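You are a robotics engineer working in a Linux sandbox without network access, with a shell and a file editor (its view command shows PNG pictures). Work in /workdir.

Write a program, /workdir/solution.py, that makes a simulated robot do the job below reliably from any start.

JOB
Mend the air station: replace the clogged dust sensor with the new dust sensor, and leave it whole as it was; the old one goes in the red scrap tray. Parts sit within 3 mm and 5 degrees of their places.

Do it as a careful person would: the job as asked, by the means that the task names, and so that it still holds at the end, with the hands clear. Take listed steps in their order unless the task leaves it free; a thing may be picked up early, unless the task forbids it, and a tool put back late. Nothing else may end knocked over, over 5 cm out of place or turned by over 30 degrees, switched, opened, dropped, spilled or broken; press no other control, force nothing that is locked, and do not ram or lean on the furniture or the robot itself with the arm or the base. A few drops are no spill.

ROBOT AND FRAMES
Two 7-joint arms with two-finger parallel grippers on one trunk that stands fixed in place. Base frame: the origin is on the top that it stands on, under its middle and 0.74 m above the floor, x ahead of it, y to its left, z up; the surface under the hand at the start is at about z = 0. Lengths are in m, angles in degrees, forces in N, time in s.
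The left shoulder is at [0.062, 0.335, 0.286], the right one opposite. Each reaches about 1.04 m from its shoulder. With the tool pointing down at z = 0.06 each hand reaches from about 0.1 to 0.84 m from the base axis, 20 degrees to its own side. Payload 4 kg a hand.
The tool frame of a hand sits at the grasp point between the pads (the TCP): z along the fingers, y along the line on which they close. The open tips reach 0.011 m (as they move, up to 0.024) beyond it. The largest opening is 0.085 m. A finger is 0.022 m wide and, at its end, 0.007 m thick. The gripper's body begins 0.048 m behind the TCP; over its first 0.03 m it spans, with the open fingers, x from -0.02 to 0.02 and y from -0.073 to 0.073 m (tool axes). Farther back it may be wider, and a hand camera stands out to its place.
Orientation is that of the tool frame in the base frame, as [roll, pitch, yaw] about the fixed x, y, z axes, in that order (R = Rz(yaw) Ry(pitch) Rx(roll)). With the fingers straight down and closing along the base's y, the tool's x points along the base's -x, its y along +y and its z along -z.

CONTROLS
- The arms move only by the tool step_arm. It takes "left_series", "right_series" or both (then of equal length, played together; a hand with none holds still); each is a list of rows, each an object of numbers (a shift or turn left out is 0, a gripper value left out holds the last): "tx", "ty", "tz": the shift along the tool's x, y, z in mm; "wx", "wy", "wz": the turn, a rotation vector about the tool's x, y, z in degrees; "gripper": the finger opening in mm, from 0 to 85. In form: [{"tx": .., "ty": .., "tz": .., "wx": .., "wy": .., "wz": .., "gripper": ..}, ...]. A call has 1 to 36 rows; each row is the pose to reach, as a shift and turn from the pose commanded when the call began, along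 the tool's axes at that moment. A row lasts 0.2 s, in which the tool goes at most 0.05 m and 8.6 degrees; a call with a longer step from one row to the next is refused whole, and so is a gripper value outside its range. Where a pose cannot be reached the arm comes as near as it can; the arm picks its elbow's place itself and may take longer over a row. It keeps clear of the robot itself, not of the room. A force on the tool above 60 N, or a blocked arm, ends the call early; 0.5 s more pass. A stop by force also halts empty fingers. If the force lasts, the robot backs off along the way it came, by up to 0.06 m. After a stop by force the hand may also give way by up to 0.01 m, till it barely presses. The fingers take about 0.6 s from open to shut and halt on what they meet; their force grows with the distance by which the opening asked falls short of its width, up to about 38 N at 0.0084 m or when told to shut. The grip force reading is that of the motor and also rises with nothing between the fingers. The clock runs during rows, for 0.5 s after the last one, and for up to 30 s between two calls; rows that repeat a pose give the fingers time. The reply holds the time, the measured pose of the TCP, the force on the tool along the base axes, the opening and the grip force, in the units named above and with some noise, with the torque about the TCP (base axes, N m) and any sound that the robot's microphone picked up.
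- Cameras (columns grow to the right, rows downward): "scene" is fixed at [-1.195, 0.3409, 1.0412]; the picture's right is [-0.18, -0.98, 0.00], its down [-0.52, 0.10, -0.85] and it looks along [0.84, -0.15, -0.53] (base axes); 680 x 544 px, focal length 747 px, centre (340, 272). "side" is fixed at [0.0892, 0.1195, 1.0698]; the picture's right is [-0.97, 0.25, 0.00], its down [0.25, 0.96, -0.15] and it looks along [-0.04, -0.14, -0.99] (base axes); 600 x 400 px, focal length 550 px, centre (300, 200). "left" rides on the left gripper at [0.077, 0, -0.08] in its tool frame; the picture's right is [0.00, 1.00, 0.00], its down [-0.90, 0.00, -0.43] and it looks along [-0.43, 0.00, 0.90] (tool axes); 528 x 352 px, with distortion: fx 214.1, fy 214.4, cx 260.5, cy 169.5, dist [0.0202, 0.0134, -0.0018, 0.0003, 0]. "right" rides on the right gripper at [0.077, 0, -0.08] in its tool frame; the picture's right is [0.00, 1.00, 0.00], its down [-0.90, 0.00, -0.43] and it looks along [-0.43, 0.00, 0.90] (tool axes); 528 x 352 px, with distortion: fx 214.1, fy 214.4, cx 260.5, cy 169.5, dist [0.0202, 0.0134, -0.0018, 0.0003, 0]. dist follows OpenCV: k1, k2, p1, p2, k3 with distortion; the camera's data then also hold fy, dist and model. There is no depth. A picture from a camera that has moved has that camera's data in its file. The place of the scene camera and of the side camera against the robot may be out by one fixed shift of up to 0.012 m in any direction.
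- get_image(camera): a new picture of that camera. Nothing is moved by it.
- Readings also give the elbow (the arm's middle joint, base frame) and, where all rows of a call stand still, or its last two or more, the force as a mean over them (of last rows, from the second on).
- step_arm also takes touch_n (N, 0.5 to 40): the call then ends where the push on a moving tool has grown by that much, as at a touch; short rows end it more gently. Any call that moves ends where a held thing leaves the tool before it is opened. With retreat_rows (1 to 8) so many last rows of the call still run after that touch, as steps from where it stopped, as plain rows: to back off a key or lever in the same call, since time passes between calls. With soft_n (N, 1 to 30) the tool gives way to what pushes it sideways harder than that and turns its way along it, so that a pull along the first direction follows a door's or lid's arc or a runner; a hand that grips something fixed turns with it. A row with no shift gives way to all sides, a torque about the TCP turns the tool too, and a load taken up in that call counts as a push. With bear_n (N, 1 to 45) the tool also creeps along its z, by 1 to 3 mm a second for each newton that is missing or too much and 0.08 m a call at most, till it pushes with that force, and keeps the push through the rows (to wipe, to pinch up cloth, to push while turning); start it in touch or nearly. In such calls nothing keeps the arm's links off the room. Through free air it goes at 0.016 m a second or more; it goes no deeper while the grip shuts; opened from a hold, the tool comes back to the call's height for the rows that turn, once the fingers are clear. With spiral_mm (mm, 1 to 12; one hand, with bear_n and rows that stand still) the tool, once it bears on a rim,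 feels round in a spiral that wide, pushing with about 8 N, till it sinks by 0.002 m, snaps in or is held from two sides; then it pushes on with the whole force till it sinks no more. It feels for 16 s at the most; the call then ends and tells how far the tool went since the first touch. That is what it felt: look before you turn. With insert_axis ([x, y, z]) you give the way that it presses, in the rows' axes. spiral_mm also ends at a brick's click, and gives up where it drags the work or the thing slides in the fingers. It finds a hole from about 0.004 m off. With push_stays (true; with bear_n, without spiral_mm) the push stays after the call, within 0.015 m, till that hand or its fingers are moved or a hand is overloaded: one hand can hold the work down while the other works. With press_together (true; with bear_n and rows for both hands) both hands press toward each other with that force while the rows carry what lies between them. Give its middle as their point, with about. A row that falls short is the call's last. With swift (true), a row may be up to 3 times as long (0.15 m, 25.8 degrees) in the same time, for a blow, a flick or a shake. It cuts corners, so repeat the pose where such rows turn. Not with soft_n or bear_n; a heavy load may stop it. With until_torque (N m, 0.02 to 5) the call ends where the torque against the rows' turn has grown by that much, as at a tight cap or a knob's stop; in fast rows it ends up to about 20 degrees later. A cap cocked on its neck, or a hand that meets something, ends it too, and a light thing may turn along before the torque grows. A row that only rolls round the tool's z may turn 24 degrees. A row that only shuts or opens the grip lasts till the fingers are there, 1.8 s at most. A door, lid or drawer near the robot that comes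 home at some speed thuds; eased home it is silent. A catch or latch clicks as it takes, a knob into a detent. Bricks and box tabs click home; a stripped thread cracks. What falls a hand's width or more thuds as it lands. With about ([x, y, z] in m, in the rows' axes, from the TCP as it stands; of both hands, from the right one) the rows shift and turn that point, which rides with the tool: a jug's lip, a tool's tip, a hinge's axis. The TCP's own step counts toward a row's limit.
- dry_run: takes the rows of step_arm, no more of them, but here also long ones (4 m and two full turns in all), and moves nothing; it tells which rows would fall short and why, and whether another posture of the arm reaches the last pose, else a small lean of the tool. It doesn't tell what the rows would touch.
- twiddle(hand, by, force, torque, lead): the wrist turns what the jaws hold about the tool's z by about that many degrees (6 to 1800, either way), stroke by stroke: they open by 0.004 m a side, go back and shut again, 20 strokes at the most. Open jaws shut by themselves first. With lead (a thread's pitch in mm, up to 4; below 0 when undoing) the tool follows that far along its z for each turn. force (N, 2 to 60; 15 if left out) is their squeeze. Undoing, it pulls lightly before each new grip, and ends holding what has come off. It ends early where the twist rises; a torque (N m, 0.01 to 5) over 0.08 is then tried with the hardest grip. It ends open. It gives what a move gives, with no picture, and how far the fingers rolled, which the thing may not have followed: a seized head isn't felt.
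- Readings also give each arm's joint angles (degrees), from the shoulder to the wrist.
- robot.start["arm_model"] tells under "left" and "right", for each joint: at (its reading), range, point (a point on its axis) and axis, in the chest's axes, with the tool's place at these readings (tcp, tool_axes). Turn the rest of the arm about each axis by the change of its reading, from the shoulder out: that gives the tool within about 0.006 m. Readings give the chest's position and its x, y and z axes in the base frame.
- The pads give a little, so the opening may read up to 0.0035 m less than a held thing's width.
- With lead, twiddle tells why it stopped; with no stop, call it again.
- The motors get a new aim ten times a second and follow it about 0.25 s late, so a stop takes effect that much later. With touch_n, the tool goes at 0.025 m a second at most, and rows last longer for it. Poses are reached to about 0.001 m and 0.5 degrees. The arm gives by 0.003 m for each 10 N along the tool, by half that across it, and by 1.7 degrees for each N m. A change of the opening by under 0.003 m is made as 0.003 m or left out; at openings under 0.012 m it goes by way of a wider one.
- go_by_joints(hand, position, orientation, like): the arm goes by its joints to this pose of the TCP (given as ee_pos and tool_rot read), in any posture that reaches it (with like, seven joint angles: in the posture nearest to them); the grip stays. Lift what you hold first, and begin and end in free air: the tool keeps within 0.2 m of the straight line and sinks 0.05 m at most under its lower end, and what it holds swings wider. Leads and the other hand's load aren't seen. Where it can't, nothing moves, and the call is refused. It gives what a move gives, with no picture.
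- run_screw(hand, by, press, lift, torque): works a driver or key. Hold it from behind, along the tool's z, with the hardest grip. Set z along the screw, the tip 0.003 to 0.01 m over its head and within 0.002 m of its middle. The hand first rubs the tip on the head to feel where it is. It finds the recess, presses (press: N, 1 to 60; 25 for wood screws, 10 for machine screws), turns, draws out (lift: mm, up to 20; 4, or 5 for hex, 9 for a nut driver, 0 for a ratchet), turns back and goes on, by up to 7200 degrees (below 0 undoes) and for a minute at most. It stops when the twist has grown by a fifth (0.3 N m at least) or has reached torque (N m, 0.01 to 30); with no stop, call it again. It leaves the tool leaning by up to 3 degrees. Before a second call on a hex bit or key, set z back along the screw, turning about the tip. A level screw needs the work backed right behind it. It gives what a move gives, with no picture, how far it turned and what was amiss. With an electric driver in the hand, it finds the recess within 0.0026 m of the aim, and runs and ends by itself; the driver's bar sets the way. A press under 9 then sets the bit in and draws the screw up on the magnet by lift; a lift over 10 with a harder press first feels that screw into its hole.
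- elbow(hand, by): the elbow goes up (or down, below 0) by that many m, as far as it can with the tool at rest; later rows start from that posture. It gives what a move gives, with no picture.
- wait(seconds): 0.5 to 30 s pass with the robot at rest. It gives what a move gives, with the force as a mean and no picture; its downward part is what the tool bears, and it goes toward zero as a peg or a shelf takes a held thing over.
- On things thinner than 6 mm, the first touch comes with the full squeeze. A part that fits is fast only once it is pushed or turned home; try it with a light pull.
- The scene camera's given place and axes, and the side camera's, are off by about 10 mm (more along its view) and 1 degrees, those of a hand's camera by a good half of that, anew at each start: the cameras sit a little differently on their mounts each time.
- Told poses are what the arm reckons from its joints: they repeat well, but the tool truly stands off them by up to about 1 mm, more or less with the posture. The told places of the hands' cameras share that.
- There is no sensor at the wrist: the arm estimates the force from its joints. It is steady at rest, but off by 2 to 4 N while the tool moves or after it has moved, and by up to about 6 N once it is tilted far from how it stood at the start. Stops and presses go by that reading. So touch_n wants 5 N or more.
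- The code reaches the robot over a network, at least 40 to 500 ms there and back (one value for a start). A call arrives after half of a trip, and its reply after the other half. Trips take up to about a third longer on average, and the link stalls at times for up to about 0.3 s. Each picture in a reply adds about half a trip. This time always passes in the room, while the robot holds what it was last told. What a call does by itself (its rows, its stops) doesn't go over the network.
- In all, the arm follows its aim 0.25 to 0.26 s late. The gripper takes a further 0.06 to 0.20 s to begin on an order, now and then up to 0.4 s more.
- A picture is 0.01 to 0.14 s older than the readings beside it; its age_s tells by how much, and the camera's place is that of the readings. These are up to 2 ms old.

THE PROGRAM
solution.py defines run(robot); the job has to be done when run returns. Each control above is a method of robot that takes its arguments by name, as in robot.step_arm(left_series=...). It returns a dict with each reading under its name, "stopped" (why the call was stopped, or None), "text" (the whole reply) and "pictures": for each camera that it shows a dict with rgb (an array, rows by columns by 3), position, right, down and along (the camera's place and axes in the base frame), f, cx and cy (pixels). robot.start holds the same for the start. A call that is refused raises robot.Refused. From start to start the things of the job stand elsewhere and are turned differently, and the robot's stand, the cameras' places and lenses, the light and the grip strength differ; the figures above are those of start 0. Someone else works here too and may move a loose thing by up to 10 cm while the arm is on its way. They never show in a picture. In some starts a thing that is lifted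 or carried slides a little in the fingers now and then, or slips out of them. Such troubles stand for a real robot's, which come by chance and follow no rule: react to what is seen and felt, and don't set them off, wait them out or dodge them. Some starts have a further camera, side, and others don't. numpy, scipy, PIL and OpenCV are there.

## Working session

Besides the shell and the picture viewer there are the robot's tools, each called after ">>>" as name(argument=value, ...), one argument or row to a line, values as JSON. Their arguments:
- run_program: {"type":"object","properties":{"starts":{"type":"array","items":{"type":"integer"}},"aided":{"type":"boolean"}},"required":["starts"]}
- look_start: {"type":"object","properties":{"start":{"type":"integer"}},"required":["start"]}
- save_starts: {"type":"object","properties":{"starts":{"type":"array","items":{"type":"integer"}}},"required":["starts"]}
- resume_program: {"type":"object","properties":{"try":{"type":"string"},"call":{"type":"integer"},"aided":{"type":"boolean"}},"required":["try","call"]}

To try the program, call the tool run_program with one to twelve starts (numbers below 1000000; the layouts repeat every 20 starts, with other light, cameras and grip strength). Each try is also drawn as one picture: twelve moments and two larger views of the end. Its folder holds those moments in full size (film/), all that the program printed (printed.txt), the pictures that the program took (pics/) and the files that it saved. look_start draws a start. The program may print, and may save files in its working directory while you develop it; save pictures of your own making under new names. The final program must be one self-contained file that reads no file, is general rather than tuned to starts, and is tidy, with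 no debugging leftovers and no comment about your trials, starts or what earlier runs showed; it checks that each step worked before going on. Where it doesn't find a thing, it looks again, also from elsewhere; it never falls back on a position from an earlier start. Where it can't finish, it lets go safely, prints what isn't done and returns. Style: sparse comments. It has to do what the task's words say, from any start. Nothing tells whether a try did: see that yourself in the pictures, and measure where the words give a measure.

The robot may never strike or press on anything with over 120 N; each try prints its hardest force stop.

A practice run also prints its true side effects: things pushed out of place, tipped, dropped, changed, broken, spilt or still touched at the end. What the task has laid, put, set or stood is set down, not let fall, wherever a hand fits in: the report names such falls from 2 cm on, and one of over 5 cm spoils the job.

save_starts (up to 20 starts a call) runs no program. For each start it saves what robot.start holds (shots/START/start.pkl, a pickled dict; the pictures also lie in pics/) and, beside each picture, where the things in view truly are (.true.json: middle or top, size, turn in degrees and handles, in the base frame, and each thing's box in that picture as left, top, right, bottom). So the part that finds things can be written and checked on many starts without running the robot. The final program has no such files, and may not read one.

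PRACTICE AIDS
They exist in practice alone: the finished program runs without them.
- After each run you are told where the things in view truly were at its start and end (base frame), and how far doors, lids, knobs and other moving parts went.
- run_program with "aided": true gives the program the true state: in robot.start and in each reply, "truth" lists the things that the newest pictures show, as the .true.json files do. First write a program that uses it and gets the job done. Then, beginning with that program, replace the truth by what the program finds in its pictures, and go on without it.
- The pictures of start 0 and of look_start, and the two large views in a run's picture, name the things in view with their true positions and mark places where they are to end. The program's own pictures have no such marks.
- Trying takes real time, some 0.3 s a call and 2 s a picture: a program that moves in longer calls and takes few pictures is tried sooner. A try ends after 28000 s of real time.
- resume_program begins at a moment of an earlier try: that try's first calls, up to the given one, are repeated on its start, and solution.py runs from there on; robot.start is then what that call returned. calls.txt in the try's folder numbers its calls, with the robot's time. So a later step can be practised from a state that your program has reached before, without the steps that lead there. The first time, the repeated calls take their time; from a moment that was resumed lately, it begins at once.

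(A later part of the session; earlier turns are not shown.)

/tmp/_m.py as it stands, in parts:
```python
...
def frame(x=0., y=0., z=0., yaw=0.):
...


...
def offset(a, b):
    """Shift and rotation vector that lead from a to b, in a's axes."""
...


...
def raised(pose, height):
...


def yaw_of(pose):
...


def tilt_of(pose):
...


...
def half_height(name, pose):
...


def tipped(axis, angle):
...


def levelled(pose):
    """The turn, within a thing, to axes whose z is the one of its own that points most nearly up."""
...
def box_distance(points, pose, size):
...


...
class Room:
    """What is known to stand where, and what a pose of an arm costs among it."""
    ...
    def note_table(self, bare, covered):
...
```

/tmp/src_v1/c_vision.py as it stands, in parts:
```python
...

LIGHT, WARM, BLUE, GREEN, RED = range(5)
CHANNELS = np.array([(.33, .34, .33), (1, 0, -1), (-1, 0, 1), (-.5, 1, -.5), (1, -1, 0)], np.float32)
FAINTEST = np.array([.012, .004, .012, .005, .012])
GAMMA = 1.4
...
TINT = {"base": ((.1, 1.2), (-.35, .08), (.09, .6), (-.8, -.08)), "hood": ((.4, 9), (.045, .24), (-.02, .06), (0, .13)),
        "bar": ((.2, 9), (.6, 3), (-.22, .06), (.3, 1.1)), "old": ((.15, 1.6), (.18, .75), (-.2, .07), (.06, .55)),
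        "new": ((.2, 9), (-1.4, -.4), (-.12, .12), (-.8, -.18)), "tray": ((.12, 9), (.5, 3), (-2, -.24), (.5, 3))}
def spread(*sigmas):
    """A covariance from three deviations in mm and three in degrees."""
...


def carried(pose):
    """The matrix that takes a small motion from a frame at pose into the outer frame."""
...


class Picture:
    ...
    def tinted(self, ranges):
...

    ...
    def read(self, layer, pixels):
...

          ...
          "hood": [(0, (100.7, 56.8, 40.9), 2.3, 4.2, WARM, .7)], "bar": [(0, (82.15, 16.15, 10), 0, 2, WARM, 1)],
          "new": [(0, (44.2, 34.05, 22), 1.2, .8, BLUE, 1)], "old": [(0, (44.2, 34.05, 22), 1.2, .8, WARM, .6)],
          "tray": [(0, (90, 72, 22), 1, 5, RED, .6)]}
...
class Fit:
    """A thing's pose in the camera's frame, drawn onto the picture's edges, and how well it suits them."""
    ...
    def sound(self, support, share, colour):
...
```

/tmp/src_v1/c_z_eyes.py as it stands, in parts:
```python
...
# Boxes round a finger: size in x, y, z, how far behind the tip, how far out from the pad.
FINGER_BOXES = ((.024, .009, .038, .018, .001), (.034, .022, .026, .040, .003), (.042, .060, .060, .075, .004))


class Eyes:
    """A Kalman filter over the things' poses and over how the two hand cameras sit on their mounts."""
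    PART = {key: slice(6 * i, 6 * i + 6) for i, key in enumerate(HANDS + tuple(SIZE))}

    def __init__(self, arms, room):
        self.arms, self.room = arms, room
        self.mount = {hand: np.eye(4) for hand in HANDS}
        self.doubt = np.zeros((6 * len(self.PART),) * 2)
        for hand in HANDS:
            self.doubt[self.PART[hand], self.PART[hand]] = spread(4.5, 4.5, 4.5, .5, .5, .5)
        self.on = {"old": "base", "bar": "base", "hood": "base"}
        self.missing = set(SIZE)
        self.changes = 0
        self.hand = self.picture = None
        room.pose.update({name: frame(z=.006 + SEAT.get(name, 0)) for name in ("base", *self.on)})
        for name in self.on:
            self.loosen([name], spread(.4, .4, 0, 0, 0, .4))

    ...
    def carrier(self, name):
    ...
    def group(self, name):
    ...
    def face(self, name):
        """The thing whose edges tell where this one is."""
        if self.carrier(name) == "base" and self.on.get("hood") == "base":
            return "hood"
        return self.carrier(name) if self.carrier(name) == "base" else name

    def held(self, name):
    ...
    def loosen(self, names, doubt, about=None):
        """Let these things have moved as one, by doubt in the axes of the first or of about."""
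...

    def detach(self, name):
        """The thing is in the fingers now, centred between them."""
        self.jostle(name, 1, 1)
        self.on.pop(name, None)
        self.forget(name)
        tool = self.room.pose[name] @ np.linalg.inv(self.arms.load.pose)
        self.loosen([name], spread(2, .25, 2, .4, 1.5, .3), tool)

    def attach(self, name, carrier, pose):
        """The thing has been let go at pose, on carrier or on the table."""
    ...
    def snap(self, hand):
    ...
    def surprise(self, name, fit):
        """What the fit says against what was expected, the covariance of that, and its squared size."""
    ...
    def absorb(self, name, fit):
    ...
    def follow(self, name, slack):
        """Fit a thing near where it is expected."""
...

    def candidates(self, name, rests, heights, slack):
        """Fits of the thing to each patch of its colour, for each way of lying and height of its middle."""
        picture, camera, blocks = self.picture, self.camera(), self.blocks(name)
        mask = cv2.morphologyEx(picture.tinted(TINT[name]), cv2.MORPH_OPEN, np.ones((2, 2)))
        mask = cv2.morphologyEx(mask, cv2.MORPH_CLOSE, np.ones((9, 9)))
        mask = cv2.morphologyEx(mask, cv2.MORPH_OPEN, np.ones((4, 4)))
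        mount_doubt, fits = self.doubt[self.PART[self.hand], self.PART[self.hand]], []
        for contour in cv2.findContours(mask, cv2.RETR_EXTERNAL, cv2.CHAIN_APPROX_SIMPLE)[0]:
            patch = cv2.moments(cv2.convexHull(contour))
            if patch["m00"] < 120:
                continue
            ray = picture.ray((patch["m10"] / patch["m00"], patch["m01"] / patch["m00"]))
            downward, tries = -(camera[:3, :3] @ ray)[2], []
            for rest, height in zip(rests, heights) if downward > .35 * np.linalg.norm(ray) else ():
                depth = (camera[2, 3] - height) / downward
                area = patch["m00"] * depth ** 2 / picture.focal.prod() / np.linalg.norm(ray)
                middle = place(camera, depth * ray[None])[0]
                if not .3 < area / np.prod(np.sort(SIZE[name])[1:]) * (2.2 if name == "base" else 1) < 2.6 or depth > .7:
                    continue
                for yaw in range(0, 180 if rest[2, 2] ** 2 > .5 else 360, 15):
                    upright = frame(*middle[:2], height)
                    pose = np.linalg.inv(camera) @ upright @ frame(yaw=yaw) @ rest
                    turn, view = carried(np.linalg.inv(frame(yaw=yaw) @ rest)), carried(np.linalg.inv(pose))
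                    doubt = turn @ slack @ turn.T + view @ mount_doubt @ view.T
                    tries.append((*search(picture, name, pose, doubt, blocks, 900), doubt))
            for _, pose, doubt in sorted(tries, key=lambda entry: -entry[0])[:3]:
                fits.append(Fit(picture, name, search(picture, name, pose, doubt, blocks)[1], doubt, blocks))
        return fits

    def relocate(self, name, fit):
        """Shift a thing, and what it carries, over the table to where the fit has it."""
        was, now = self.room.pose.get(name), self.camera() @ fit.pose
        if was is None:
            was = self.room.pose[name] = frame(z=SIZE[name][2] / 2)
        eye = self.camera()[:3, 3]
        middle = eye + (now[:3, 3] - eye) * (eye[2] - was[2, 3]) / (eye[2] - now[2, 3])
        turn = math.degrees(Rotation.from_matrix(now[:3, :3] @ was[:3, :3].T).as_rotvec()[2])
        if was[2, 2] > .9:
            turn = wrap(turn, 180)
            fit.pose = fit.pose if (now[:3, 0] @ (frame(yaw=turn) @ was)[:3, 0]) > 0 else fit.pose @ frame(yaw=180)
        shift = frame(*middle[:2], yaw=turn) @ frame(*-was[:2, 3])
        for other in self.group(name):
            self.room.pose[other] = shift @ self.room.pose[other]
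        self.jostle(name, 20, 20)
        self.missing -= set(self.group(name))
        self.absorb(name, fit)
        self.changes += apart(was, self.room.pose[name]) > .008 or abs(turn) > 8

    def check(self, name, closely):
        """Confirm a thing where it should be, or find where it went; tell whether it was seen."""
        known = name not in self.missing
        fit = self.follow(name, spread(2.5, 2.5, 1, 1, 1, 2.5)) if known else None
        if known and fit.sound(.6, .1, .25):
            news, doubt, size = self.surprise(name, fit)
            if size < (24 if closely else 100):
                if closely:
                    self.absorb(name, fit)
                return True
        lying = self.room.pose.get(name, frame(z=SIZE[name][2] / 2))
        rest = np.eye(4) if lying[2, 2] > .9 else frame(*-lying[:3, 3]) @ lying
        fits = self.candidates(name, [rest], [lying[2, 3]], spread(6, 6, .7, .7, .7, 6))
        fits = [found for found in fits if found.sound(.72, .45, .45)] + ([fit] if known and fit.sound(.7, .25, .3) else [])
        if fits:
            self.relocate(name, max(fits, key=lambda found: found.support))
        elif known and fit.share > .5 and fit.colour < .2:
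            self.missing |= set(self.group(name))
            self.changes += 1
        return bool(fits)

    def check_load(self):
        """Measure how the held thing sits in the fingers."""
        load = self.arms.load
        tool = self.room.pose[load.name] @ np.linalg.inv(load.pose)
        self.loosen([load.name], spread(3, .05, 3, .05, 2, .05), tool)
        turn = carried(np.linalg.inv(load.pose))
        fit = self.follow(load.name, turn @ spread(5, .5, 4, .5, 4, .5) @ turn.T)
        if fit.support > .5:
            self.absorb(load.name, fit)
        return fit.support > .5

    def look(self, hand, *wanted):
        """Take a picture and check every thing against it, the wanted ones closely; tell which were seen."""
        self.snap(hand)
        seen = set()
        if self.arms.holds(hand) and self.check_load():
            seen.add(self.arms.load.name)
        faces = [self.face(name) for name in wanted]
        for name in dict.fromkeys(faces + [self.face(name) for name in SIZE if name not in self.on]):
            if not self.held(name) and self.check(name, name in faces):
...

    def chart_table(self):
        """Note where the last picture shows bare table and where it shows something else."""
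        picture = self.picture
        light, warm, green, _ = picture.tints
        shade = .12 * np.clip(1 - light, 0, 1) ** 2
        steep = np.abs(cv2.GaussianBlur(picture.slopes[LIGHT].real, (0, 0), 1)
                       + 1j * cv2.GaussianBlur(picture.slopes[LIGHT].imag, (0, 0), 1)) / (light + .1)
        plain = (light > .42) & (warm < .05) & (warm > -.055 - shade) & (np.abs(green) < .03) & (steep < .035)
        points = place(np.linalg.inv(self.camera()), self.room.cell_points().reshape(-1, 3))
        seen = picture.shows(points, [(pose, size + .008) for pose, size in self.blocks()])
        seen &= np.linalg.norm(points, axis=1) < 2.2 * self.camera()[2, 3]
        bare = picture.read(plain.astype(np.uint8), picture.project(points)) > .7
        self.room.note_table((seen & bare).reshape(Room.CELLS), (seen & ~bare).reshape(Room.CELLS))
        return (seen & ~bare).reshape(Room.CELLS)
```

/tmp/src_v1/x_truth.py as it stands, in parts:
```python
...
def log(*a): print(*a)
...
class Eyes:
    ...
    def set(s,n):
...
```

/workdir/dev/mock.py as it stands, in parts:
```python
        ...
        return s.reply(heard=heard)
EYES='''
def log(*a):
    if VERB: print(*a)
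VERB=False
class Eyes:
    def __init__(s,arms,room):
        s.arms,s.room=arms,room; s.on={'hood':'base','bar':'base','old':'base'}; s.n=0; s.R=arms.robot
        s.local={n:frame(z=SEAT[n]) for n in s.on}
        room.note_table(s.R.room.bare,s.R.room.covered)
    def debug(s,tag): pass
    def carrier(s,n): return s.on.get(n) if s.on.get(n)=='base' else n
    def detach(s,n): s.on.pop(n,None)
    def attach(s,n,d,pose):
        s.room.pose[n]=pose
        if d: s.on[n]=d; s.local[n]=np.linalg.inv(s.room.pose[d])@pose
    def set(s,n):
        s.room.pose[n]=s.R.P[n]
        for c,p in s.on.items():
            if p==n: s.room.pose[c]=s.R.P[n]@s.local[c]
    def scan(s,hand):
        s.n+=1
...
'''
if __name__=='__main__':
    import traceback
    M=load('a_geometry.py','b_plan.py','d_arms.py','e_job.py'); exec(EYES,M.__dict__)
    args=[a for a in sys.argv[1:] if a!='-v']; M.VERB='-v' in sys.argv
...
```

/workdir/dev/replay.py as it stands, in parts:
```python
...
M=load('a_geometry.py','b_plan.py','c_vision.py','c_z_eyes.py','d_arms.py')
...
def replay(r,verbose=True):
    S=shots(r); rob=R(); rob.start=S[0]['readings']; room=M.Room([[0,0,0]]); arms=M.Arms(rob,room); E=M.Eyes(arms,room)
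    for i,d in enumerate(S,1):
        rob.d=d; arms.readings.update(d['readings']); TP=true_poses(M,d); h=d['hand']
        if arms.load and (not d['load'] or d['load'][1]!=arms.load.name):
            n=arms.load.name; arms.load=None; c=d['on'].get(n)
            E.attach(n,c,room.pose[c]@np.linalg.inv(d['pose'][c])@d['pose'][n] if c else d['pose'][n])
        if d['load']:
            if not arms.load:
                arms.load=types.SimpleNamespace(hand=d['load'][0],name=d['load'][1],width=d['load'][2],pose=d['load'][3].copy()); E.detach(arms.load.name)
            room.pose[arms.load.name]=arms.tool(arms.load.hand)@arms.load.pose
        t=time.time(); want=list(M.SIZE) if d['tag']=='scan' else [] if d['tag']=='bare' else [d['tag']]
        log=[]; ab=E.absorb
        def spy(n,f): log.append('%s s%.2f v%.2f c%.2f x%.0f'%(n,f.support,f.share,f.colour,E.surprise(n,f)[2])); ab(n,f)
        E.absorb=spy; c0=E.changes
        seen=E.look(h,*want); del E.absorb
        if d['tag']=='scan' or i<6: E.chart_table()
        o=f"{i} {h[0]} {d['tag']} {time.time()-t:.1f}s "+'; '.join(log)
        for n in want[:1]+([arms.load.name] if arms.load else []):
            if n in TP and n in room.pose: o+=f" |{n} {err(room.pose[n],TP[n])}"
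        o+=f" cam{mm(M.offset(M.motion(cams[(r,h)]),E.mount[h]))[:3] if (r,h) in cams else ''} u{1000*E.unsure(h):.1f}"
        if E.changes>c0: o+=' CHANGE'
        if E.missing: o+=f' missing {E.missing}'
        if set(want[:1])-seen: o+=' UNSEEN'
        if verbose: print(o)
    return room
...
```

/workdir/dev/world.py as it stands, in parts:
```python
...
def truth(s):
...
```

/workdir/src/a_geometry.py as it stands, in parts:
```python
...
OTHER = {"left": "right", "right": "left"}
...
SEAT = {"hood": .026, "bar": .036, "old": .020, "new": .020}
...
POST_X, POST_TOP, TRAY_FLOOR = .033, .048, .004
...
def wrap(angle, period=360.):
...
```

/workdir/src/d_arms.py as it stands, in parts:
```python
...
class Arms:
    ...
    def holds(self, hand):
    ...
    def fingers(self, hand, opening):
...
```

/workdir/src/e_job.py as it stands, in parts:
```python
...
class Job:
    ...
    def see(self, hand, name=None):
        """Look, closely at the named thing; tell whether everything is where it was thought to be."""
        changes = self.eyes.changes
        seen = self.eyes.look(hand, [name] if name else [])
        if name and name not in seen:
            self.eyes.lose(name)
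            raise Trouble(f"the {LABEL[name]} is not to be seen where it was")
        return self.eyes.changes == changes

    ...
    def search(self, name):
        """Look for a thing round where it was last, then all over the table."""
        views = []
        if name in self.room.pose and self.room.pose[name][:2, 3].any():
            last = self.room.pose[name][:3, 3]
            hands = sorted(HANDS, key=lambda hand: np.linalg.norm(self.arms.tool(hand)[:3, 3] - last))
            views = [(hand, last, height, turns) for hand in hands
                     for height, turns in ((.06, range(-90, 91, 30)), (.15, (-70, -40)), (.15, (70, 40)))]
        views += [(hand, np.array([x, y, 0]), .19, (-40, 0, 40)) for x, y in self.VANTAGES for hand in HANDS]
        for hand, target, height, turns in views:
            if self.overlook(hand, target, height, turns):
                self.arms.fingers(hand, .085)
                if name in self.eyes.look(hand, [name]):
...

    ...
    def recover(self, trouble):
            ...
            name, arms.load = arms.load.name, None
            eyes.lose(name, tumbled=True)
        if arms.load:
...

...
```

View /tmp/m.png

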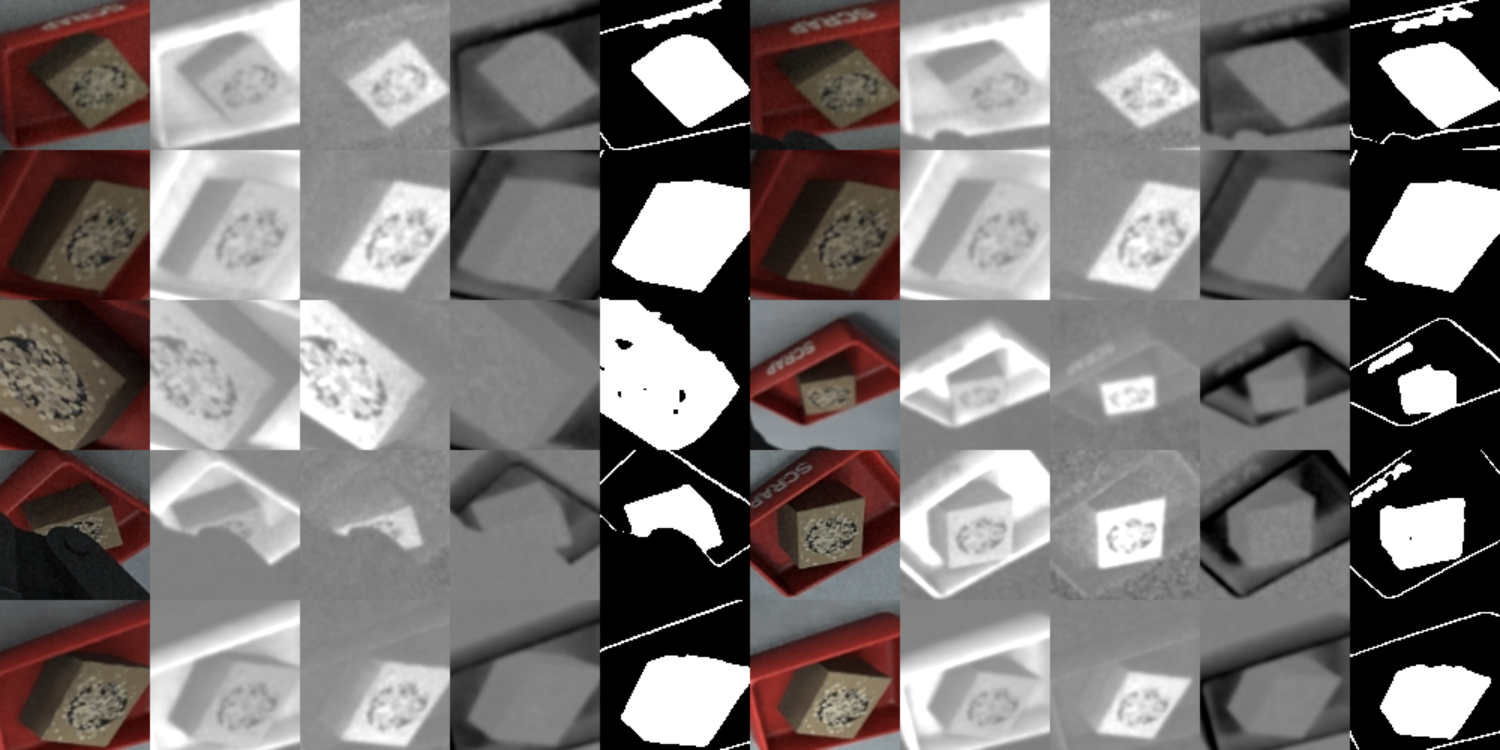

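```bash
cd /workdir; python - <<'E'
import re
p='src/c_vision.py'; s=open(p).read()
s=s.replace('''LIGHT, WARM, BLUE, GREEN, RED = range(5)
CHANNELS = np.array([(.33, .34, .33), (1, 0, -1), (-1, 0, 1), (-.5, 1, -.5), (1, -1, 0)], np.float32)
FAINTEST = np.array([.012, .004, .012, .005, .012])''','''LIGHT, WARM, BLUE, GREEN, RED, OCHRE = range(6)
CHANNELS = np.array([(.33, .34, .33), (1, 0, -1), (-1, 0, 1), (-.5, 1, -.5), (1, -1, 0), (0, 1, -1)], np.float32)
FAINTEST = np.array([.012, .004, .012, .005, .012, .003])''')
s=s.replace('"old": [(0, (44.2, 34.05, 22), 1.2, .8, WARM, .6)]','"old": [(0, (44.2, 34.05, 22), 1.2, .8, OCHRE, .6)]')
open(p,'w').write(s)

p='src/c_z_eyes.py'; s=open(p).read()
s=s.replace('''        self.changes = 0
        self.hand = self.picture = None
''','''        self.changes = 0
        self.load_seen = False
        self.hand = self.picture = None
''')
s=s.replace('''        if self.carrier(name) == "base" and self.on.get("hood") == "base":
            return "hood"
        return self.carrier(name) if self.carrier(name) == "base" else name
''','''        return "hood" if self.carrier(name) == self.carrier("hood") else self.carrier(name)
''')
s=s.replace('''    def detach(self, name):''','''    def lose(self, name):
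        self.missing |= set(self.group(name))
        self.changes += 1

    def detach(self, name):''')
a=s.index('    def candidates(self'); b=s.index('    def relocate(self')
s=s[:a]+'''    def patches(self, name):
        """The middles of the patches of a thing's colour, as rays, with their areas at unit distance."""
        mask = cv2.morphologyEx(self.picture.tinted(TINT[name]), cv2.MORPH_OPEN, np.ones((2, 2)))
        mask = cv2.morphologyEx(mask, cv2.MORPH_CLOSE, np.ones((9, 9)))
        mask = cv2.morphologyEx(mask, cv2.MORPH_OPEN, np.ones((4, 4)))
        for contour in cv2.findContours(mask, cv2.RETR_EXTERNAL, cv2.CHAIN_APPROX_SIMPLE)[0]:
            patch = cv2.moments(cv2.convexHull(contour))
            if patch["m00"] > 120:
                ray = self.picture.ray((patch["m10"] / patch["m00"], patch["m01"] / patch["m00"]))
                length = np.linalg.norm(ray)
                yield self.camera()[:3, :3] @ ray / length, patch["m00"] / self.picture.focal.prod() / length ** 3

    def candidates(self, name, lies, slack, near=lambda point: True):
        """Fits of the thing to each patch of its colour; a lie is an attitude, raised to the height of the middle."""
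        picture, camera, blocks = self.picture, self.camera(), self.blocks(name)
        mount_doubt, fits = self.doubt[self.PART[self.hand], self.PART[self.hand]], []
        faces = np.prod(SIZE[name]) / SIZE[name] / (2.2 if name == "base" else 1)
        for ray, area in self.patches(name):
            tries = []
            for lie in lies if ray[2] < -.35 else ():
                distance = (lie[2, 3] - camera[2, 3]) / ray[2]
                middle = camera[:3, 3] + distance * ray
                if distance > .75 or not .3 < area * distance ** 2 / (np.abs(lie[2, :3]) @ faces) < 2.8 or not near(middle):
                    continue
                for yaw in range(0, 180 if np.abs(lie[2, :3]).max() > .999 else 360, 15):
                    lying = frame(*middle[:2], yaw=yaw) @ lie
                    pose = np.linalg.inv(camera) @ lying
                    turn, view = carried(np.linalg.inv(lying) @ frame(*middle)), carried(np.linalg.inv(pose))
                    doubt = turn @ slack @ turn.T + view @ mount_doubt @ view.T
                    tries.append((*search(picture, name, pose, doubt, blocks, 900), doubt))
            for _, pose, doubt in sorted(tries, key=lambda entry: -entry[0])[:2 + len(lies) // 2]:
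                fits.append(Fit(picture, name, search(picture, name, pose, doubt, blocks)[1], doubt, blocks))
        return fits

'''+s[b:]
s=s.replace('''        was, now = self.room.pose.get(name), self.camera() @ fit.pose
        if was is None:
            was = self.room.pose[name] = frame(z=SIZE[name][2] / 2)
''','''        was, now = self.room.pose[name], self.camera() @ fit.pose
        if not was[:2, 3].any():
            self.room.visited.append(tuple(now[:2, 3]))
''')
s=s.replace('''        room.pose.update({name: frame(z=.006 + SEAT.get(name, 0)) for name in ("base", *self.on)})
''','''        room.pose.update({name: frame(z=.006 + SEAT[name] if name in self.on else SIZE[name][2] / 2) for name in SIZE})
''')
a=s.index('    def check(self'); b=s.index('    def chart_table(self')
s=s[:a]+'''    def check(self, name, closely):
        """Confirm a thing where it should be, or find where it went; tell whether it was seen."""
        known, was = name not in self.missing, self.room.pose[name]
        if not known and name in SEAT and name not in self.on and was[:2, 3].any():
            return self.find(name)
        fit = self.follow(name, spread(2.5, 2.5, 1, 1, 1, 2.5)) if known else None
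        if known and fit.sound(.6, .1, .25) and self.surprise(name, fit)[2] < (24 if closely else 100):
            if closely:
                self.absorb(name, fit)
            return True
        lie = frame(z=was[2, 3]) if was[2, 2] > .99 else frame(*-was[:2, 3]) @ was
        fits = self.candidates(name, [lie], spread(6, 6, .7, .7, .7, 6))
        fits = [found for found in fits if found.sound(.72, .45, .45)] + ([fit] if known and fit.sound(.7, .25, .3) else [])
        if fits:
            self.relocate(name, max(fits, key=lambda found: found.support))
        elif known and fit.share > .5 and fit.colour < .2:
            self.lose(name)
        return bool(fits)

    def find(self, name):
        """Look for a part that may have fallen: in its seat, on the table any way up, or perched on other things."""
        def lies(turns, floors):
            return [raised(turn, floor + half_height(name, turn)) for turn in turns for floor in floors]

        def perched(point):
            return any(box_distance(point, self.room.pose[other], SIZE[other] + [0, 0, .2]) < SIZE[name][0] / 2
                       for other in SIZE if other not in self.missing)

        seat = self.room.pose["base"] @ frame(z=SEAT[name])
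        level = [tipped(0, 0), tipped(0, 90)] + [tipped(1, 90)] * (name != "bar") + [tipped(0, 180)] * (name in ("new", "hood"))
        aslant = level + [tipped(axis, angle) for axis in (0, 1) for angle in (20, 42, 66)]
        fits = self.candidates(name, lies(level, [0]), spread(6, 6, .7, .7, .7, 6))
        if not any(fit.sound(.8, .45, .45) and not perched((self.camera() @ fit.pose)[:3, 3]) for fit in fits):
            fits += self.candidates(name, lies(aslant, (.004, .02, .04)), spread(6, 6, 6, 8, 8, 6), perched)
        fits = [fit for fit in fits if fit.sound(.62, .45, .45)]
        if not fits:
            return False
        fit = max(fits, key=lambda found: found.support)
        pose = self.camera() @ fit.pose
        if name != "new" or tilt_of(pose) < 90:
            flips = [frame(yaw=yaw) @ tipped(0, roll) for yaw in (0, 180) for roll in (0, 180)[:1 + (name in ("old", "bar"))]]
            flip = max(flips, key=lambda flip: np.trace((pose @ flip)[:3, :3].T @ seat[:3, :3] * [1, 0, 3]))
            pose, fit = pose @ flip, Fit(self.picture, name, fit.pose @ flip, spread(2, 2, 2, 2, 2, 2), self.blocks(name))
        self.missing.discard(name)
        self.changes += 1
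        upright = pose @ levelled(pose)
        level = frame(*pose[:2, 3], yaw=yaw_of(upright)) @ levelled(pose).T
        floor = pose[2, 3] - half_height(name, level)
        if self.is_seated(seat, pose) and "base" not in [self.on.get(rival) for rival in RIVALS[name]]:
            self.attach(name, "base", seat)
        elif name == "old" and tilt_of(upright) < 8 and floor < .009 and self.in_tray(pose):
            self.attach(name, "tray", raised(level, TRAY_FLOOR + half_height(name, level)))
        elif tilt_of(upright) < 5 and floor < .004 and not self.in_tray(pose):
            self.attach(name, None, raised(level, half_height(name, level)))
            self.absorb(name, fit)
        else:
            self.attach(name, None, pose)
            self.loosen([name], spread(4, 4, 4, 6, 6, 6))
            self.absorb(name, fit)
        return True

    def in_tray(self, pose):
        return (np.abs(offset(self.room.pose["tray"], pose)[:2]) < SIZE["tray"][:2] / 2 - .014).all()

    @staticmethod
    def is_seated(seat, pose):
        miss = offset(seat, pose)
        return np.linalg.norm(miss[:2]) < .003 and miss[2] < .0028 and np.linalg.norm(miss[3:]) < math.radians(4.5)

    def check_load(self):
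        """Measure how the held thing sits in the fingers."""
        load = self.arms.load
        tool = self.room.pose[load.name] @ np.linalg.inv(load.pose)
        self.loosen([load.name], spread(3, .05, 3, .05, 2, .05), tool)
        turn = carried(np.linalg.inv(load.pose))
        fit = self.follow(load.name, turn @ spread(5, .5, 4, .5, 4, .5) @ turn.T)
        self.load_seen = fit.support > .5
        if self.load_seen:
            self.absorb(load.name, fit)

    def look_at_load(self):
        self.snap(self.arms.load.hand)
        self.check_load()

    def look(self, hand, wanted=()):
        """Take a picture and check every thing against it, the wanted ones closely; tell which were seen."""
        self.snap(hand)
        seen = set()
        if self.arms.holds(hand):
            self.check_load()
        faces = [self.face(name) for name in wanted]
        for name in dict.fromkeys(faces + [self.face(name) for name in SIZE]):
            if not self.held(name) and name == self.face(name) and self.check(name, name in faces):
                seen |= set(self.group(name))
        self.chart_table()
        return seen

    def confirm(self, hand, name):
        """See that a part lies where it was let go; if it doesn't, it has to be found anew."""
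        if name not in self.look(hand, [name]):
            self.lose(name)
        elif self.face(name) != name:
            fit = self.follow(name, spread(2, 2, 2, 3, 3, 3))
            pose = self.camera() @ fit.pose
            log("confirm", name, round(fit.support, 2), round(fit.share, 2), round(fit.colour, 2), np.round(offset(self.room.pose[name], pose) * [1e3, 1e3, 1e3, 57, 57, 57], 1))
            placed = self.in_tray(pose) and pose[2, 3] < .03 if self.on[name] == "tray" else self.is_seated(self.room.pose[name], pose)
            if not (placed and fit.sound(.4, .1, .4)):
                del self.on[name]
                self.lose(name)

'''+s[b:]
s=s.replace('''        self.room.note_table((seen & bare).reshape(Room.CELLS), (seen & ~bare).reshape(Room.CELLS))
        return (seen & ~bare).reshape(Room.CELLS)
''','''        self.room.note_table((seen & bare).reshape(Room.CELLS), (seen & ~bare).reshape(Room.CELLS))
''')
s=s.replace('''

class Eyes:''','''RIVALS = {"old": ("new", "bar", "hood"), "new": ("old", "bar", "hood"), "bar": ("hood",), "hood": ()}


class Eyes:''').replace('(.042, .060, .060, .075, .004))\nRIVALS','(.042, .060, .060, .075, .004))\nRIVALS')
open(p,'w').write(s)
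p='src/e_job.py'; s=open(p).read()
s=s.replace('if name in self.room.pose and self.room.pose[name][:2, 3].any():','if self.room.pose[name][:2, 3].any():')
s=s.replace('eyes.lose(name, tumbled=True)','eyes.lose(name)')
open(p,'w').write(s)
p='dev/replay.py'; s=open(p).read()
s=s.replace('E.look(h,*want)','E.look(h,want)').replace("        if d['tag']=='scan' or i<6: E.chart_table()\n","")
s=s.replace("E=M.Eyes(arms,room)","E=M.Eyes(arms,room); M.log=print")
open(p,'w').write(s)
E
sed -n 1,16p src/c_z_eyes.py; ls /tmp/cams.pkl; time python dev/replay.py 018_start0
```

```text
# ---------------------------------------------------------------- keeping track

# Boxes round a finger: size in x, y, z, how far behind the tip, how far out from the pad.
FINGER_BOXES = ((.024, .009, .038, .018, .001), (.034, .022, .026, .040, .003), (.042, .060, .060, .075, .004))
RIVALS = {"old": ("new", "bar", "hood"), "new": ("old", "bar", "hood"), "bar": ("hood",), "hood": ()}


class Eyes:
    """A Kalman filter over the things' poses and over how the two hand cameras sit on their mounts."""
    PART = {key: slice(6 * i, 6 * i + 6) for i, key in enumerate(HANDS + tuple(SIZE))}

    def __init__(self, arms, room):
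        self.arms, self.room = arms, room
        self.mount = {hand: np.eye(4) for hand in HANDS}
/tmp/cams.pkl
1 l scan 0.9s hood s0.74 v0.98 c0.67 x3; new s1.00 v1.00 c0.72 x0; tray s1.00 v1.00 c1.00 x7 |base [ 3.4  6.6 -0.   0.8] cam[-1.4 -2.2  1.2] u3.0 CHANGE
2 r scan 0.2s hood s0.94 v1.00 c0.75 x6; new s0.96 v1.00 c0.66 x3; tray s0.96 v1.00 c1.00 x8 |base [ 2.2  5.6 -0.   0.3] cam[ 1.5 -1.2  0.4] u2.8
3 r base 0.1s hood s0.93 v1.00 c0.67 x5 |base [ 0.9  3.3 -0.   0.6] cam[ 0.4 -1.7 -1. ] u1.9
4 r base 0.3s hood s1.00 v1.00 c1.00 x12 |base [-0.5  0.  -0.   0.4] cam[-0.2  1.5  0.1] u1.0
5 r base 0.2s hood s1.00 v1.00 c1.00 x3 |base [-0.6 -0.2 -0.   0.3] cam[-0.4  1.2  0.3] u0.7
6 r base 0.1s hood s1.00 v1.00 c1.00 x2 |base [-0.1 -0.5 -0.   0.3] cam[-0.6  0.9  0.1] u0.6
7 r base 0.1s hood s1.00 v1.00 c1.00 x1 |base [-0.1 -0.2 -0.   0.2] cam[-0.7  0.8 -0. ] u0.6
8 r bare 0.2s hood s0.85 v0.90 c0.95 x1 |hood [ 0.8 -0.5 -0.6  0.3] cam[-0.4  0.7 -0. ] u0.6
9 r base 0.2s base s0.95 v0.81 c0.81 x1 |base [-0.3 -0.1 -0.   0.3] cam[-0.4  0.6  0.1] u0.6
10 r base 0.2s base s0.85 v0.72 c0.84 x1 |base [-0.4  0.  -0.   0.2] cam[-0.3  0.5  0.1] u0.6
11 r bare 0.2s bar s0.94 v1.00 c0.89 x1 |bar [ 1.2  0.3 -0.6  0.7] cam[-0.2  0.5  0.1] u0.6
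12 r base 0.2s base s0.92 v0.75 c0.85 x0 |base [-0.1  0.1 -0.   0.1] cam[-0.2  0.4  0.1] u0.5
13 r base 0.2s base s0.84 v0.81 c0.91 x1 |base [-0.2 -0.  -0.   0.1] cam[-0.2  0.4  0.1] u0.5
14 r tray 0.2s old s0.85 v1.00 c0.86 x0; tray s0.98 v0.90 c0.96 x1 |tray [ 0.4 -0.5  0.   0.6] |old [ 0.3 -0.4 -0.6 -0.2] cam[-0.2  0.3  0. ] u0.5
15 r tray 0.2s old s0.87 v1.00 c0.83 x3; tray s0.92 v0.67 c1.00 x11 |tray [ 0.2 -1.1  0.   0.6] |old [ 0.4  0.1 -0.3 -0.1] cam[-0.3  0.4  0.1] u0.5
16 l base 0.2s base s0.98 v0.98 c0.97 x4 |base [-0.6  0.2 -0.  -0.1] cam[2.2 0.8 0.5] u1.7
17 l base 0.2s base s0.89 v0.98 c0.95 x1 |base [-0.5  0.1 -0.  -0.1] cam[2.  0.7 0.5] u1.4
18 l base 0.2s base s0.94 v0.97 c0.73 x1 |base [ 0.  0. -0. -0.] cam[1.6 0.2 0.5] u1.1
19 l new 0.2s new s1.00 v1.00 c0.95 x3 |new [-0.5  0.7  0.   0.1] cam[1.3 0.7 0.4] u1.0
20 l new 0.2s new s1.00 v1.00 c0.99 x2 |new [-0.6  1.   0.   0.1] cam[1.2 0.8 0.4] u0.9
21 l bare 0.2s new s0.89 v1.00 c0.93 x1 |new [ 0.1  1.3 -0.1  0.1] cam[0.5 0.7 0.4] u0.9
22 r new 0.1s new s1.00 v1.00 c0.87 x1 |new [ 0.   0.6  0.  -0.3] cam[-0.3  0.3  0. ] u0.5
23 r new 0.1s new s0.98 v1.00 c0.87 x1 |new [-0.1  0.5  0.  -0.3] cam[-0.3  0.3  0. ] u0.5
24 r base 0.2s new s0.87 v1.00 c0.94 x0; base s0.94 v0.78 c0.76 x0 |base [-0.2 -0.4 -0.   0.1] |new [-0.1  0.  -0.2 -0. ] cam[-0.3  0.3  0. ] u0.4
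25 r base 0.2s new s0.87 v1.00 c0.95 x1; base s0.79 v0.71 c0.73 x1 |base [-0.3 -0.1 -0.   0.1] |new [-0.1 -0.2  0.1 -0. ] cam[-0.2  0.3  0. ] u0.4
26 r bar 0.2s bar s1.00 v1.00 c1.00 x0 |bar [-0.1  0.1  0.  -0.2] cam[-0.2  0.3  0. ] u0.4
27 r bar 0.2s bar s1.00 v1.00 c0.96 x0 |bar [-0.   0.2  0.  -0.2] cam[-0.2  0.3  0.1] u0.4
28 r base 0.2s bar s0.94 v1.00 c0.84 x0; base s0.93 v0.64 c0.74 x0 |base [-0.1 -0.2 -0.   0. ] |bar [ 1.   0.  -0.2  0.3] cam[-0.2  0.2  0.1] u0.4
29 r base 0.2s bar s0.93 v1.00 c0.92 x2; base s0.76 v0.54 c0.68 x2 |base [-0.2 -0.1 -0.   0.1] |bar [ 0.3 -1.  -0.4 -0.2] cam[-0.3  0.3  0.1] u0.4
30 r hood 0.2s hood s1.00 v1.00 c1.00 x3 |hood [ 0.2 -0.3  0.   0.2] cam[-0.3  0.3  0.1] u0.4
31 r hood 0.1s hood s0.99 v1.00 c1.00 x1 |hood [ 0.4 -0.3  0.   0.2] cam[-0.3  0.3  0.1] u0.4
32 r base 0.2s hood s0.90 v0.91 c0.96 x1; base s0.94 v0.42 c0.90 x1 |base [-0.3 -0.  -0.   0.1] |hood [ 0.  -0.6 -0.1 -0.2] cam[-0.4  0.2  0.1] u0.4
33 r base 0.1s hood s0.92 v0.91 c0.92 x4; base s0.86 v0.11 c1.00 x9 |base [-0.7 -0.2 -0.  -0.2] |hood [-0.2  0.1 -0.7 -0.2] cam[-0.3  0.2  0.1] u0.4
real	0m7.117s
user	0m12.477s
sys	0m0.316s
```

```bash
cd /workdir; python - <<'E'
p='src/c_z_eyes.py'; s=open(p).read()
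s=s.replace('RIVALS = {"old": ("new", "bar", "hood"), "new": ("old", "bar", "hood"), "bar": ("hood",), "hood": ()}\n','')
a=s.index('    def find(self'); b=s.index('    def in_tray(self')
s=s[:a]+'''    def find(self, name):
        """Look for a part that may have fallen: on the table any way up, or perched on other things."""
        def lies(turns, floors):
            return [raised(turn, floor + half_height(name, turn)) for turn in turns for floor in floors]

        def perched(point):
            return any(box_distance(point, self.room.pose[other], SIZE[other] + [0, 0, .2]) < SIZE[name][0] / 2
                       for other in SIZE if other not in self.missing)

        plain = name in ("old", "bar")
        level = [tipped(0, 0), tipped(0, 90)] + [tipped(1, 90)] * (name != "bar") + [tipped(0, 180)] * (not plain)
        aslant = level + [tipped(axis, angle) for axis in (0, 1) for angle in (20, 42, 66)]
        fits = self.candidates(name, lies(level, [0]), spread(6, 6, .7, .7, .7, 6))
        if not any(fit.sound(.8, .45, .45) and not perched((self.camera() @ fit.pose)[:3, 3]) for fit in fits):
            fits += self.candidates(name, lies(aslant, (.004, .02, .04)), spread(6, 6, 6, 8, 8, 6), perched)
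        log("find", name, [(round(f.support, 2), round(f.share, 2), round(f.colour, 2)) for f in fits])
        fits = [fit for fit in fits if fit.sound(.62, .45, .45)]
        if fits:
            best = max(fits, key=lambda fit: fit.support).pose
            twins = [best @ frame(yaw=yaw) @ tipped(0, roll) for yaw in (0, 180) for roll in (0, 180)[:1 + plain]]
            best = min(twins, key=lambda twin: np.linalg.norm(offset(self.room.pose[name], self.camera() @ twin)[3:]))
            self.settle(name, Fit(self.picture, name, best, spread(2, 2, 2, 2, 2, 2), self.blocks(name)))
        return bool(fits)

    def settle(self, name, fit):
        """Note a part that has been found: in its seat, in the tray, flat on the table or anyhow."""
        pose = self.camera() @ fit.pose
        upright = pose @ levelled(pose)
        level = frame(*pose[:2, 3], yaw=yaw_of(upright)) @ levelled(pose).T
        floor = pose[2, 3] - half_height(name, level)
        level = raised(level, half_height(name, level))
        seats = [self.room.pose["base"] @ frame(z=SEAT[name], yaw=yaw) for yaw in (0, 180)]
        seats = [seat for seat in seats if is_seated(seat, pose)]
        self.missing.discard(name)
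        self.changes += 1
        if seats:
            self.attach(name, "base", seats[0])
        elif name == "old" and tilt_of(upright) < 8 and floor < .009 and self.in_tray(pose):
            self.attach(name, "tray", raised(level, TRAY_FLOOR))
        else:
            flat = tilt_of(upright) < 5 and floor < .004 and not self.in_tray(pose)
            self.attach(name, None, level if flat else pose)
            self.loosen([name], spread(4, 4, 4, 6, 6, 6) * (not flat))
            self.absorb(name, fit)
        log("settle", name, self.on.get(name), np.round(pose[:3, 3], 4), round(tilt_of(pose)), round(tilt_of(upright)), round(floor, 4))

'''+s[b:]
a=s.index('    @staticmethod'); b=s.index('    def check_load(self')
s=s[:a]+s[b:]
s=s.replace('self.is_seated(','is_seated(')
s=s.replace('''

class Eyes:''','''

def is_seated(seat, pose):
    miss = offset(seat, pose)
    return np.linalg.norm(miss[:2]) < .003 and miss[2] < .0028 and np.linalg.norm(miss[3:]) < math.radians(4.5)


class Eyes:''')
open(p,'w').write(s)

p='dev/mock.py'; s=open(p).read()
a=s.index("EYES='''"); b=s.index("if __name__")
s=s[:a]+"""EYES='''
def log(*a):
    if VERB: print(*a)
VERB=False
class Eyes(Eyes):
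    n=0
    def snap(s,hand): s.n+=1; s.hand=hand
    def unsure(s,hand):
        s.u=getattr(s,'u',{}); s.u[hand]=s.u.get(hand,0)+1; return .002 if s.u[hand]<4 else 0
    def chart_table(s):
        if s.n<6: s.room.note_table(s.arms.robot.room.bare,s.arms.robot.room.covered)
    def check_load(s): s.load_seen=True
    def check(s,name,closely):
        P=s.arms.robot.P
        if not s.room.pose[name][:2,3].any(): s.room.visited.append(tuple(P[name][:2,3]))
        for n in s.group(name): s.room.pose[n]=P[n].copy(); s.missing.discard(n)
        return True
    def confirm(s,hand,name): s.look(hand,[name])
'''
"""+s[b:]
s=s.replace("M=load('a_geometry.py','b_plan.py','d_arms.py','e_job.py')","M=load('a_geometry.py','b_plan.py','c_vision.py','c_z_eyes.py','d_arms.py','e_job.py')")
open(p,'w').write(s)
E
cat > src/x_dev.py <<'E'


import pickle, time, traceback, sys
np.set_printoptions(suppress=True, linewidth=200, legacy='1.25')
def log(*a):
    with open('log.txt','a') as f: print(*a,file=f)
_print=print
def print(*a,**k):
    _print(*a,**k)
    if 'file' not in k: log('##',*a)
TN={'air station base':'base','air station hood':'hood','clamp bar':'bar','clogged dust sensor':'old','new dust sensor':'new','scrap tray':'tray'}
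_call=Arms.call
def _traced(s,control,**kw):
    rep=_call(s,control,**kw)
    s.count=getattr(s,'count',0)+1; s.last=rep
    h=kw.get('hand') or kw.get('camera') or ('left' if 'left_series' in kw else 'right')
    with open('trace.txt','a') as f:
        if control=='get_image': print(s.count,'image',h,file=f)
        else:
            rows=kw.get(h+'_series')
            extra=[l[:260] for l in rep['text'].split('\n') if not l.startswith(('left_','right_','time','chest')) and 'allow a turn' not in l]
            fr=sys._getframe(1); names=[]
            while fr and len(names)<5: names.append(fr.f_code.co_name); fr=fr.f_back
            print(s.count,rep.get('time'),'<'.join(n for n in names if n not in('follow','call')),h,rows and len(rows),rep[h+'_ee_pos'],rep[h+'_tool_rot'],'F',rep[h+'_wrist_force'],'op',rep[h+'_opening'],rep[h+'_gripper_force'],'oF',rep[OTHER[h]+'_wrist_force'],extra or '',file=f)
    return rep
Arms.call=_traced
_snap=Eyes.snap
def _snapped(s,hand):
    s.n=getattr(s,'n',0)+1
    pose,on,doubt,mount,missing=dict(s.room.pose),dict(s.on),s.doubt.copy(),dict(s.mount),set(s.missing)
    _snap(s,hand); rep=s.arms.last; L=s.arms.load; s.truth={}; s.notes=[]
    fr=sys._getframe(1); names=[]
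    while fr and len(names)<4: names.append(fr.f_code.co_name); fr=fr.f_back
    s.tag='<'.join(n for n in names if n not in('look','_looked','see','_look_at_load'))
    for t in rep.get('truth') or []:
        if t['name'] in TN: s.truth[TN[t['name']]]=t
    pickle.dump(dict(pic=rep['pictures'][hand],hand=hand,tag=s.tag,readings={k:v for k,v in s.arms.readings.items() if k!='pictures'},truth=rep.get('truth'),pose=pose,on=on,doubt=doubt,mount=mount,missing=missing,
        load=L and (L.hand,L.name,L.width,L.pose)),open('p%02d.pkl'%s.n,'wb'))
Eyes.snap=_snapped
_absorb=Eyes.absorb
def _absorbed(s,n,f):
    s.notes.append('%s s%.2f v%.2f c%.2f x%.0f'%(n,f.support,f.share,f.colour,s.surprise(n,f)[2])); _absorb(s,n,f)
Eyes.absorb=_absorbed
def _report(s,names,extra=''):
    o='  p%d c%d %s %s | '%(s.n,s.arms.count,s.hand[0],s.tag)+'; '.join(s.notes)
    for n in dict.fromkeys(names+([s.arms.load.name] if s.arms.load else [])):
        if n in s.truth:
            t=s.truth[n]; p=s.room.pose[n]; e=p[:3,3]-t['centre']+[0,0,.018*(n=='base')]
            o+=' |%s %s %.1f t%s'%(n,np.round(1000*e,1),wrap(yaw_of(p)-t['yaw'],180),t.get('tilt'))
    log(o,'u%.1f'%(1000*s.unsure(s.hand)),extra,s.missing or '')
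_look=Eyes.look
def _looked(s,hand,wanted=()):
    c=s.changes; t=time.process_time(); r=_look(s,hand,wanted); t=time.process_time()-t
    _report(s,list(wanted)[:1],('CHANGE ' if s.changes!=c else '')+('%.1fs'%t if t>1 else '')); return r
Eyes.look=_looked
_lal=Eyes.look_at_load
def _look_at_load(s): _lal(s); _report(s,[])
Eyes.look_at_load=_look_at_load
def run(robot):
    try: Job(robot).run()
    except Exception: traceback.print_exc(file=sys.stdout)
E
cat > build.sh <<'E'
#!/bin/sh
cd /workdir/src; cat a_geometry.py b_plan.py c_vision.py c_z_eyes.py d_arms.py e_job.py x_dev.py "$@" > ../solution.py; python -m py_compile ../solution.py && rm -rf ../__pycache__
E
chmod +x build.sh; mv src/x_truth.py src/y_trace.py /tmp/; time python dev/mock.py -v 0
```

```text
open 3.7 right 0.0 [-0.0595  0.018 ]
hold True -0.0 7
pull 0.003 0 0 
pull 0.006 0 0 pop
set down hood -0.0
transfer bar None 1.1 ('right', np.float64(0.016), 0)
set down bar -0.0
transfer old tray 0.1 ('right', np.float64(0.034), 0)
set down old 0.004
transfer new None 100.0 ('left', np.float64(0.044), 8)
set down new -0.0
transfer new base 1.4 ('right', np.float64(0.034), 16)
seat new 0 0 [-0. -0. -0.] [-0. -0.  0.] -0.0 7 True
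transfer bar base 0.7 ('right', np.float64(0.016), 0)
seat bar 0 0 [ 0.  0. -0.] [ 0. -0.  0.] -0.0 7 True
transfer hood base 0.0 ('right', np.float64(0.057), 0)
seat hood 0 0 [ 0.  0. -0.] [ 0. -0. -0.] -0.0 7 True
push 0 snap
The air station is mended.
0 cpu 12 t 303 calls 164 pics 50 env [0.027 0.091 0.093] top 0.071 
real	0m12.970s
user	0m18.745s
sys	0m1.155s
```

```bash
cd /workdir; ./build.sh
```

```text
(no output)
```

>>> run_program(
  starts=[2,18],
  aided=true,
)

```text
start 2: the program ran to its end; ended at 301 s after 183 calls; force stops 0; side effects: none; picture: runs/019_start2/film.png
truly, at the start (base frame, m): air station base middle [0.255, 0.097, 0.024], turned -137.0 degrees; new dust sensor middle [0.156, -0.061, 0.011], turned -62.0 degrees; air station hood middle [0.255, 0.097, 0.032], turned -137.0 degrees; red scrap tray top [0.303, -0.037, 0.004], turned -135.0 degrees; orange power switch middle [0.576, 0.242, 0.089], slid to 0.0 (shut 0.0, open 0.016); yellow plug middle [0.582, 0.429, 0.006], turned 135.0 degrees; red plug middle [0.55, 0.462, 0.006], turned 135.0 degrees; yellow plug middle [0.613, 0.398, 0.006], turned 135.0 degrees; blue plug middle [0.511, 0.358, 0.006], turned -45.0 degrees; red plug middle [0.519, 0.493, 0.006], turned 135.0 degrees; green plug middle [0.478, 0.391, 0.006], turned -45.0 degrees; blue plug middle [0.542, 0.327, 0.006], turned -45.0 degrees; green plug middle [0.447, 0.422, 0.006], turned -45.0 degrees; scrap tray middle [0.303, -0.037, 0.011], turned -135.0 degrees; blue patch lead middle [0.437, 0.253, 0.003]; green patch lead middle [0.374, 0.317, 0.003]
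truly, at the end (base frame, m): air station base middle [0.255, 0.097, 0.024], turned -137.0 degrees; new dust sensor middle [0.255, 0.097, 0.026], turned -137.0 degrees; air station hood middle [0.255, 0.097, 0.032], turned -137.0 degrees; clogged dust sensor middle [0.304, -0.037, 0.015], turned 165.0 degrees; red scrap tray top [0.303, -0.037, 0.004], turned -135.0 degrees; scrap tray middle [0.303, -0.037, 0.011], turned -135.0 degrees; green patch lead middle [0.374, 0.317, 0.003]; blue patch lead middle [0.437, 0.253, 0.003]; orange t-shirt middle [-0.238, -0.065, 0.026], its own corners (two of the hem, then the upper outer ends) [[-0.245, -0.047, 0.001], [-0.262, -0.112, 0.001], [-0.272, -0.153, 0.005], [-0.233, 0.034, 0.001]], the middle of its top edge [-0.319, -0.146, 0.001], 24% lying open; orange power switch middle [0.576, 0.242, 0.089], slid to 0.0 (shut 0.0, open 0.016); green plug middle [0.478, 0.391, 0.006], turned -45.0 degrees; blue plug middle [0.511, 0.358, 0.006], turned -45.0 degrees; green plug middle [0.447, 0.422, 0.006], turned -45.0 degrees; blue plug middle [0.542, 0.327, 0.006], turned -45.0 degrees
truly, parts that move: orange power switch slides from 0 (shut) to 16 (open) mm: 0 at the start, 0 to 0 on the way, 0 at the end
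The air station is mended.

start 18: the program ran to its end; ended at 350 s after 202 calls; force stops 0; side effects: none; picture: runs/019_start18/film.png
truly, at the start (base frame, m): air station base middle [0.333, 0.069, 0.024], turned -164.0 degrees; new dust sensor middle [0.082, 0.068, 0.011], turned 143.0 degrees; air station hood middle [0.333, 0.069, 0.032], turned -164.0 degrees; red scrap tray top [0.221, -0.057, 0.004], turned 155.0 degrees; orange power switch middle [0.576, 0.242, 0.089], slid to 0.0 (shut 0.0, open 0.016); green patch lead middle [0.374, 0.317, 0.003]; blue patch lead middle [0.437, 0.253, 0.003]; green plug middle [0.478, 0.391, 0.006], turned -45.0 degrees; blue plug middle [0.511, 0.358, 0.006], turned -45.0 degrees; green plug middle [0.447, 0.422, 0.006], turned -45.0 degrees; blue plug middle [0.542, 0.327, 0.006], turned -45.0 degrees; scrap tray middle [0.221, -0.057, 0.011], turned 155.0 degrees; red plug middle [0.55, 0.462, 0.006], turned 135.0 degrees; yellow plug middle [0.582, 0.429, 0.006], turned 135.0 degrees; red plug middle [0.519, 0.493, 0.006], turned 135.0 degrees; yellow plug middle [0.613, 0.398, 0.006], turned 135.0 degrees
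truly, at the end (base frame, m): air station base middle [0.333, 0.069, 0.024], turned -164.0 degrees; new dust sensor middle [0.333, 0.069, 0.026], turned 16.0 degrees; air station hood middle [0.333, 0.069, 0.032], turned -164.0 degrees; clogged dust sensor middle [0.221, -0.056, 0.015], turned -144.0 degrees; red scrap tray top [0.221, -0.057, 0.004], turned 155.0 degrees; scrap tray middle [0.221, -0.057, 0.011], turned 155.0 degrees; blue patch lead middle [0.437, 0.253, 0.003]; green patch lead middle [0.374, 0.317, 0.003]; orange t-shirt middle [-0.238, -0.065, 0.026], its own corners (two of the hem, then the upper outer ends) [[-0.245, -0.047, 0.001], [-0.262, -0.112, 0.001], [-0.272, -0.153, 0.005], [-0.233, 0.034, 0.001]], the middle of its top edge [-0.319, -0.146, 0.001], 24% lying open; orange power switch middle [0.576, 0.242, 0.089], slid to 0.0 (shut 0.0, open 0.016); blue plug middle [0.542, 0.327, 0.006], turned -45.0 degrees; blue plug middle [0.511, 0.358, 0.006], turned -45.0 degrees; green plug middle [0.478, 0.391, 0.006], turned -45.0 degrees; green plug middle [0.447, 0.422, 0.006], turned -45.0 degrees
truly, parts that move: orange power switch slides from 0 (shut) to 16 (open) mm: 0 at the start, 0 to 0 on the way, 0 at the end
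The air station is mended.
```

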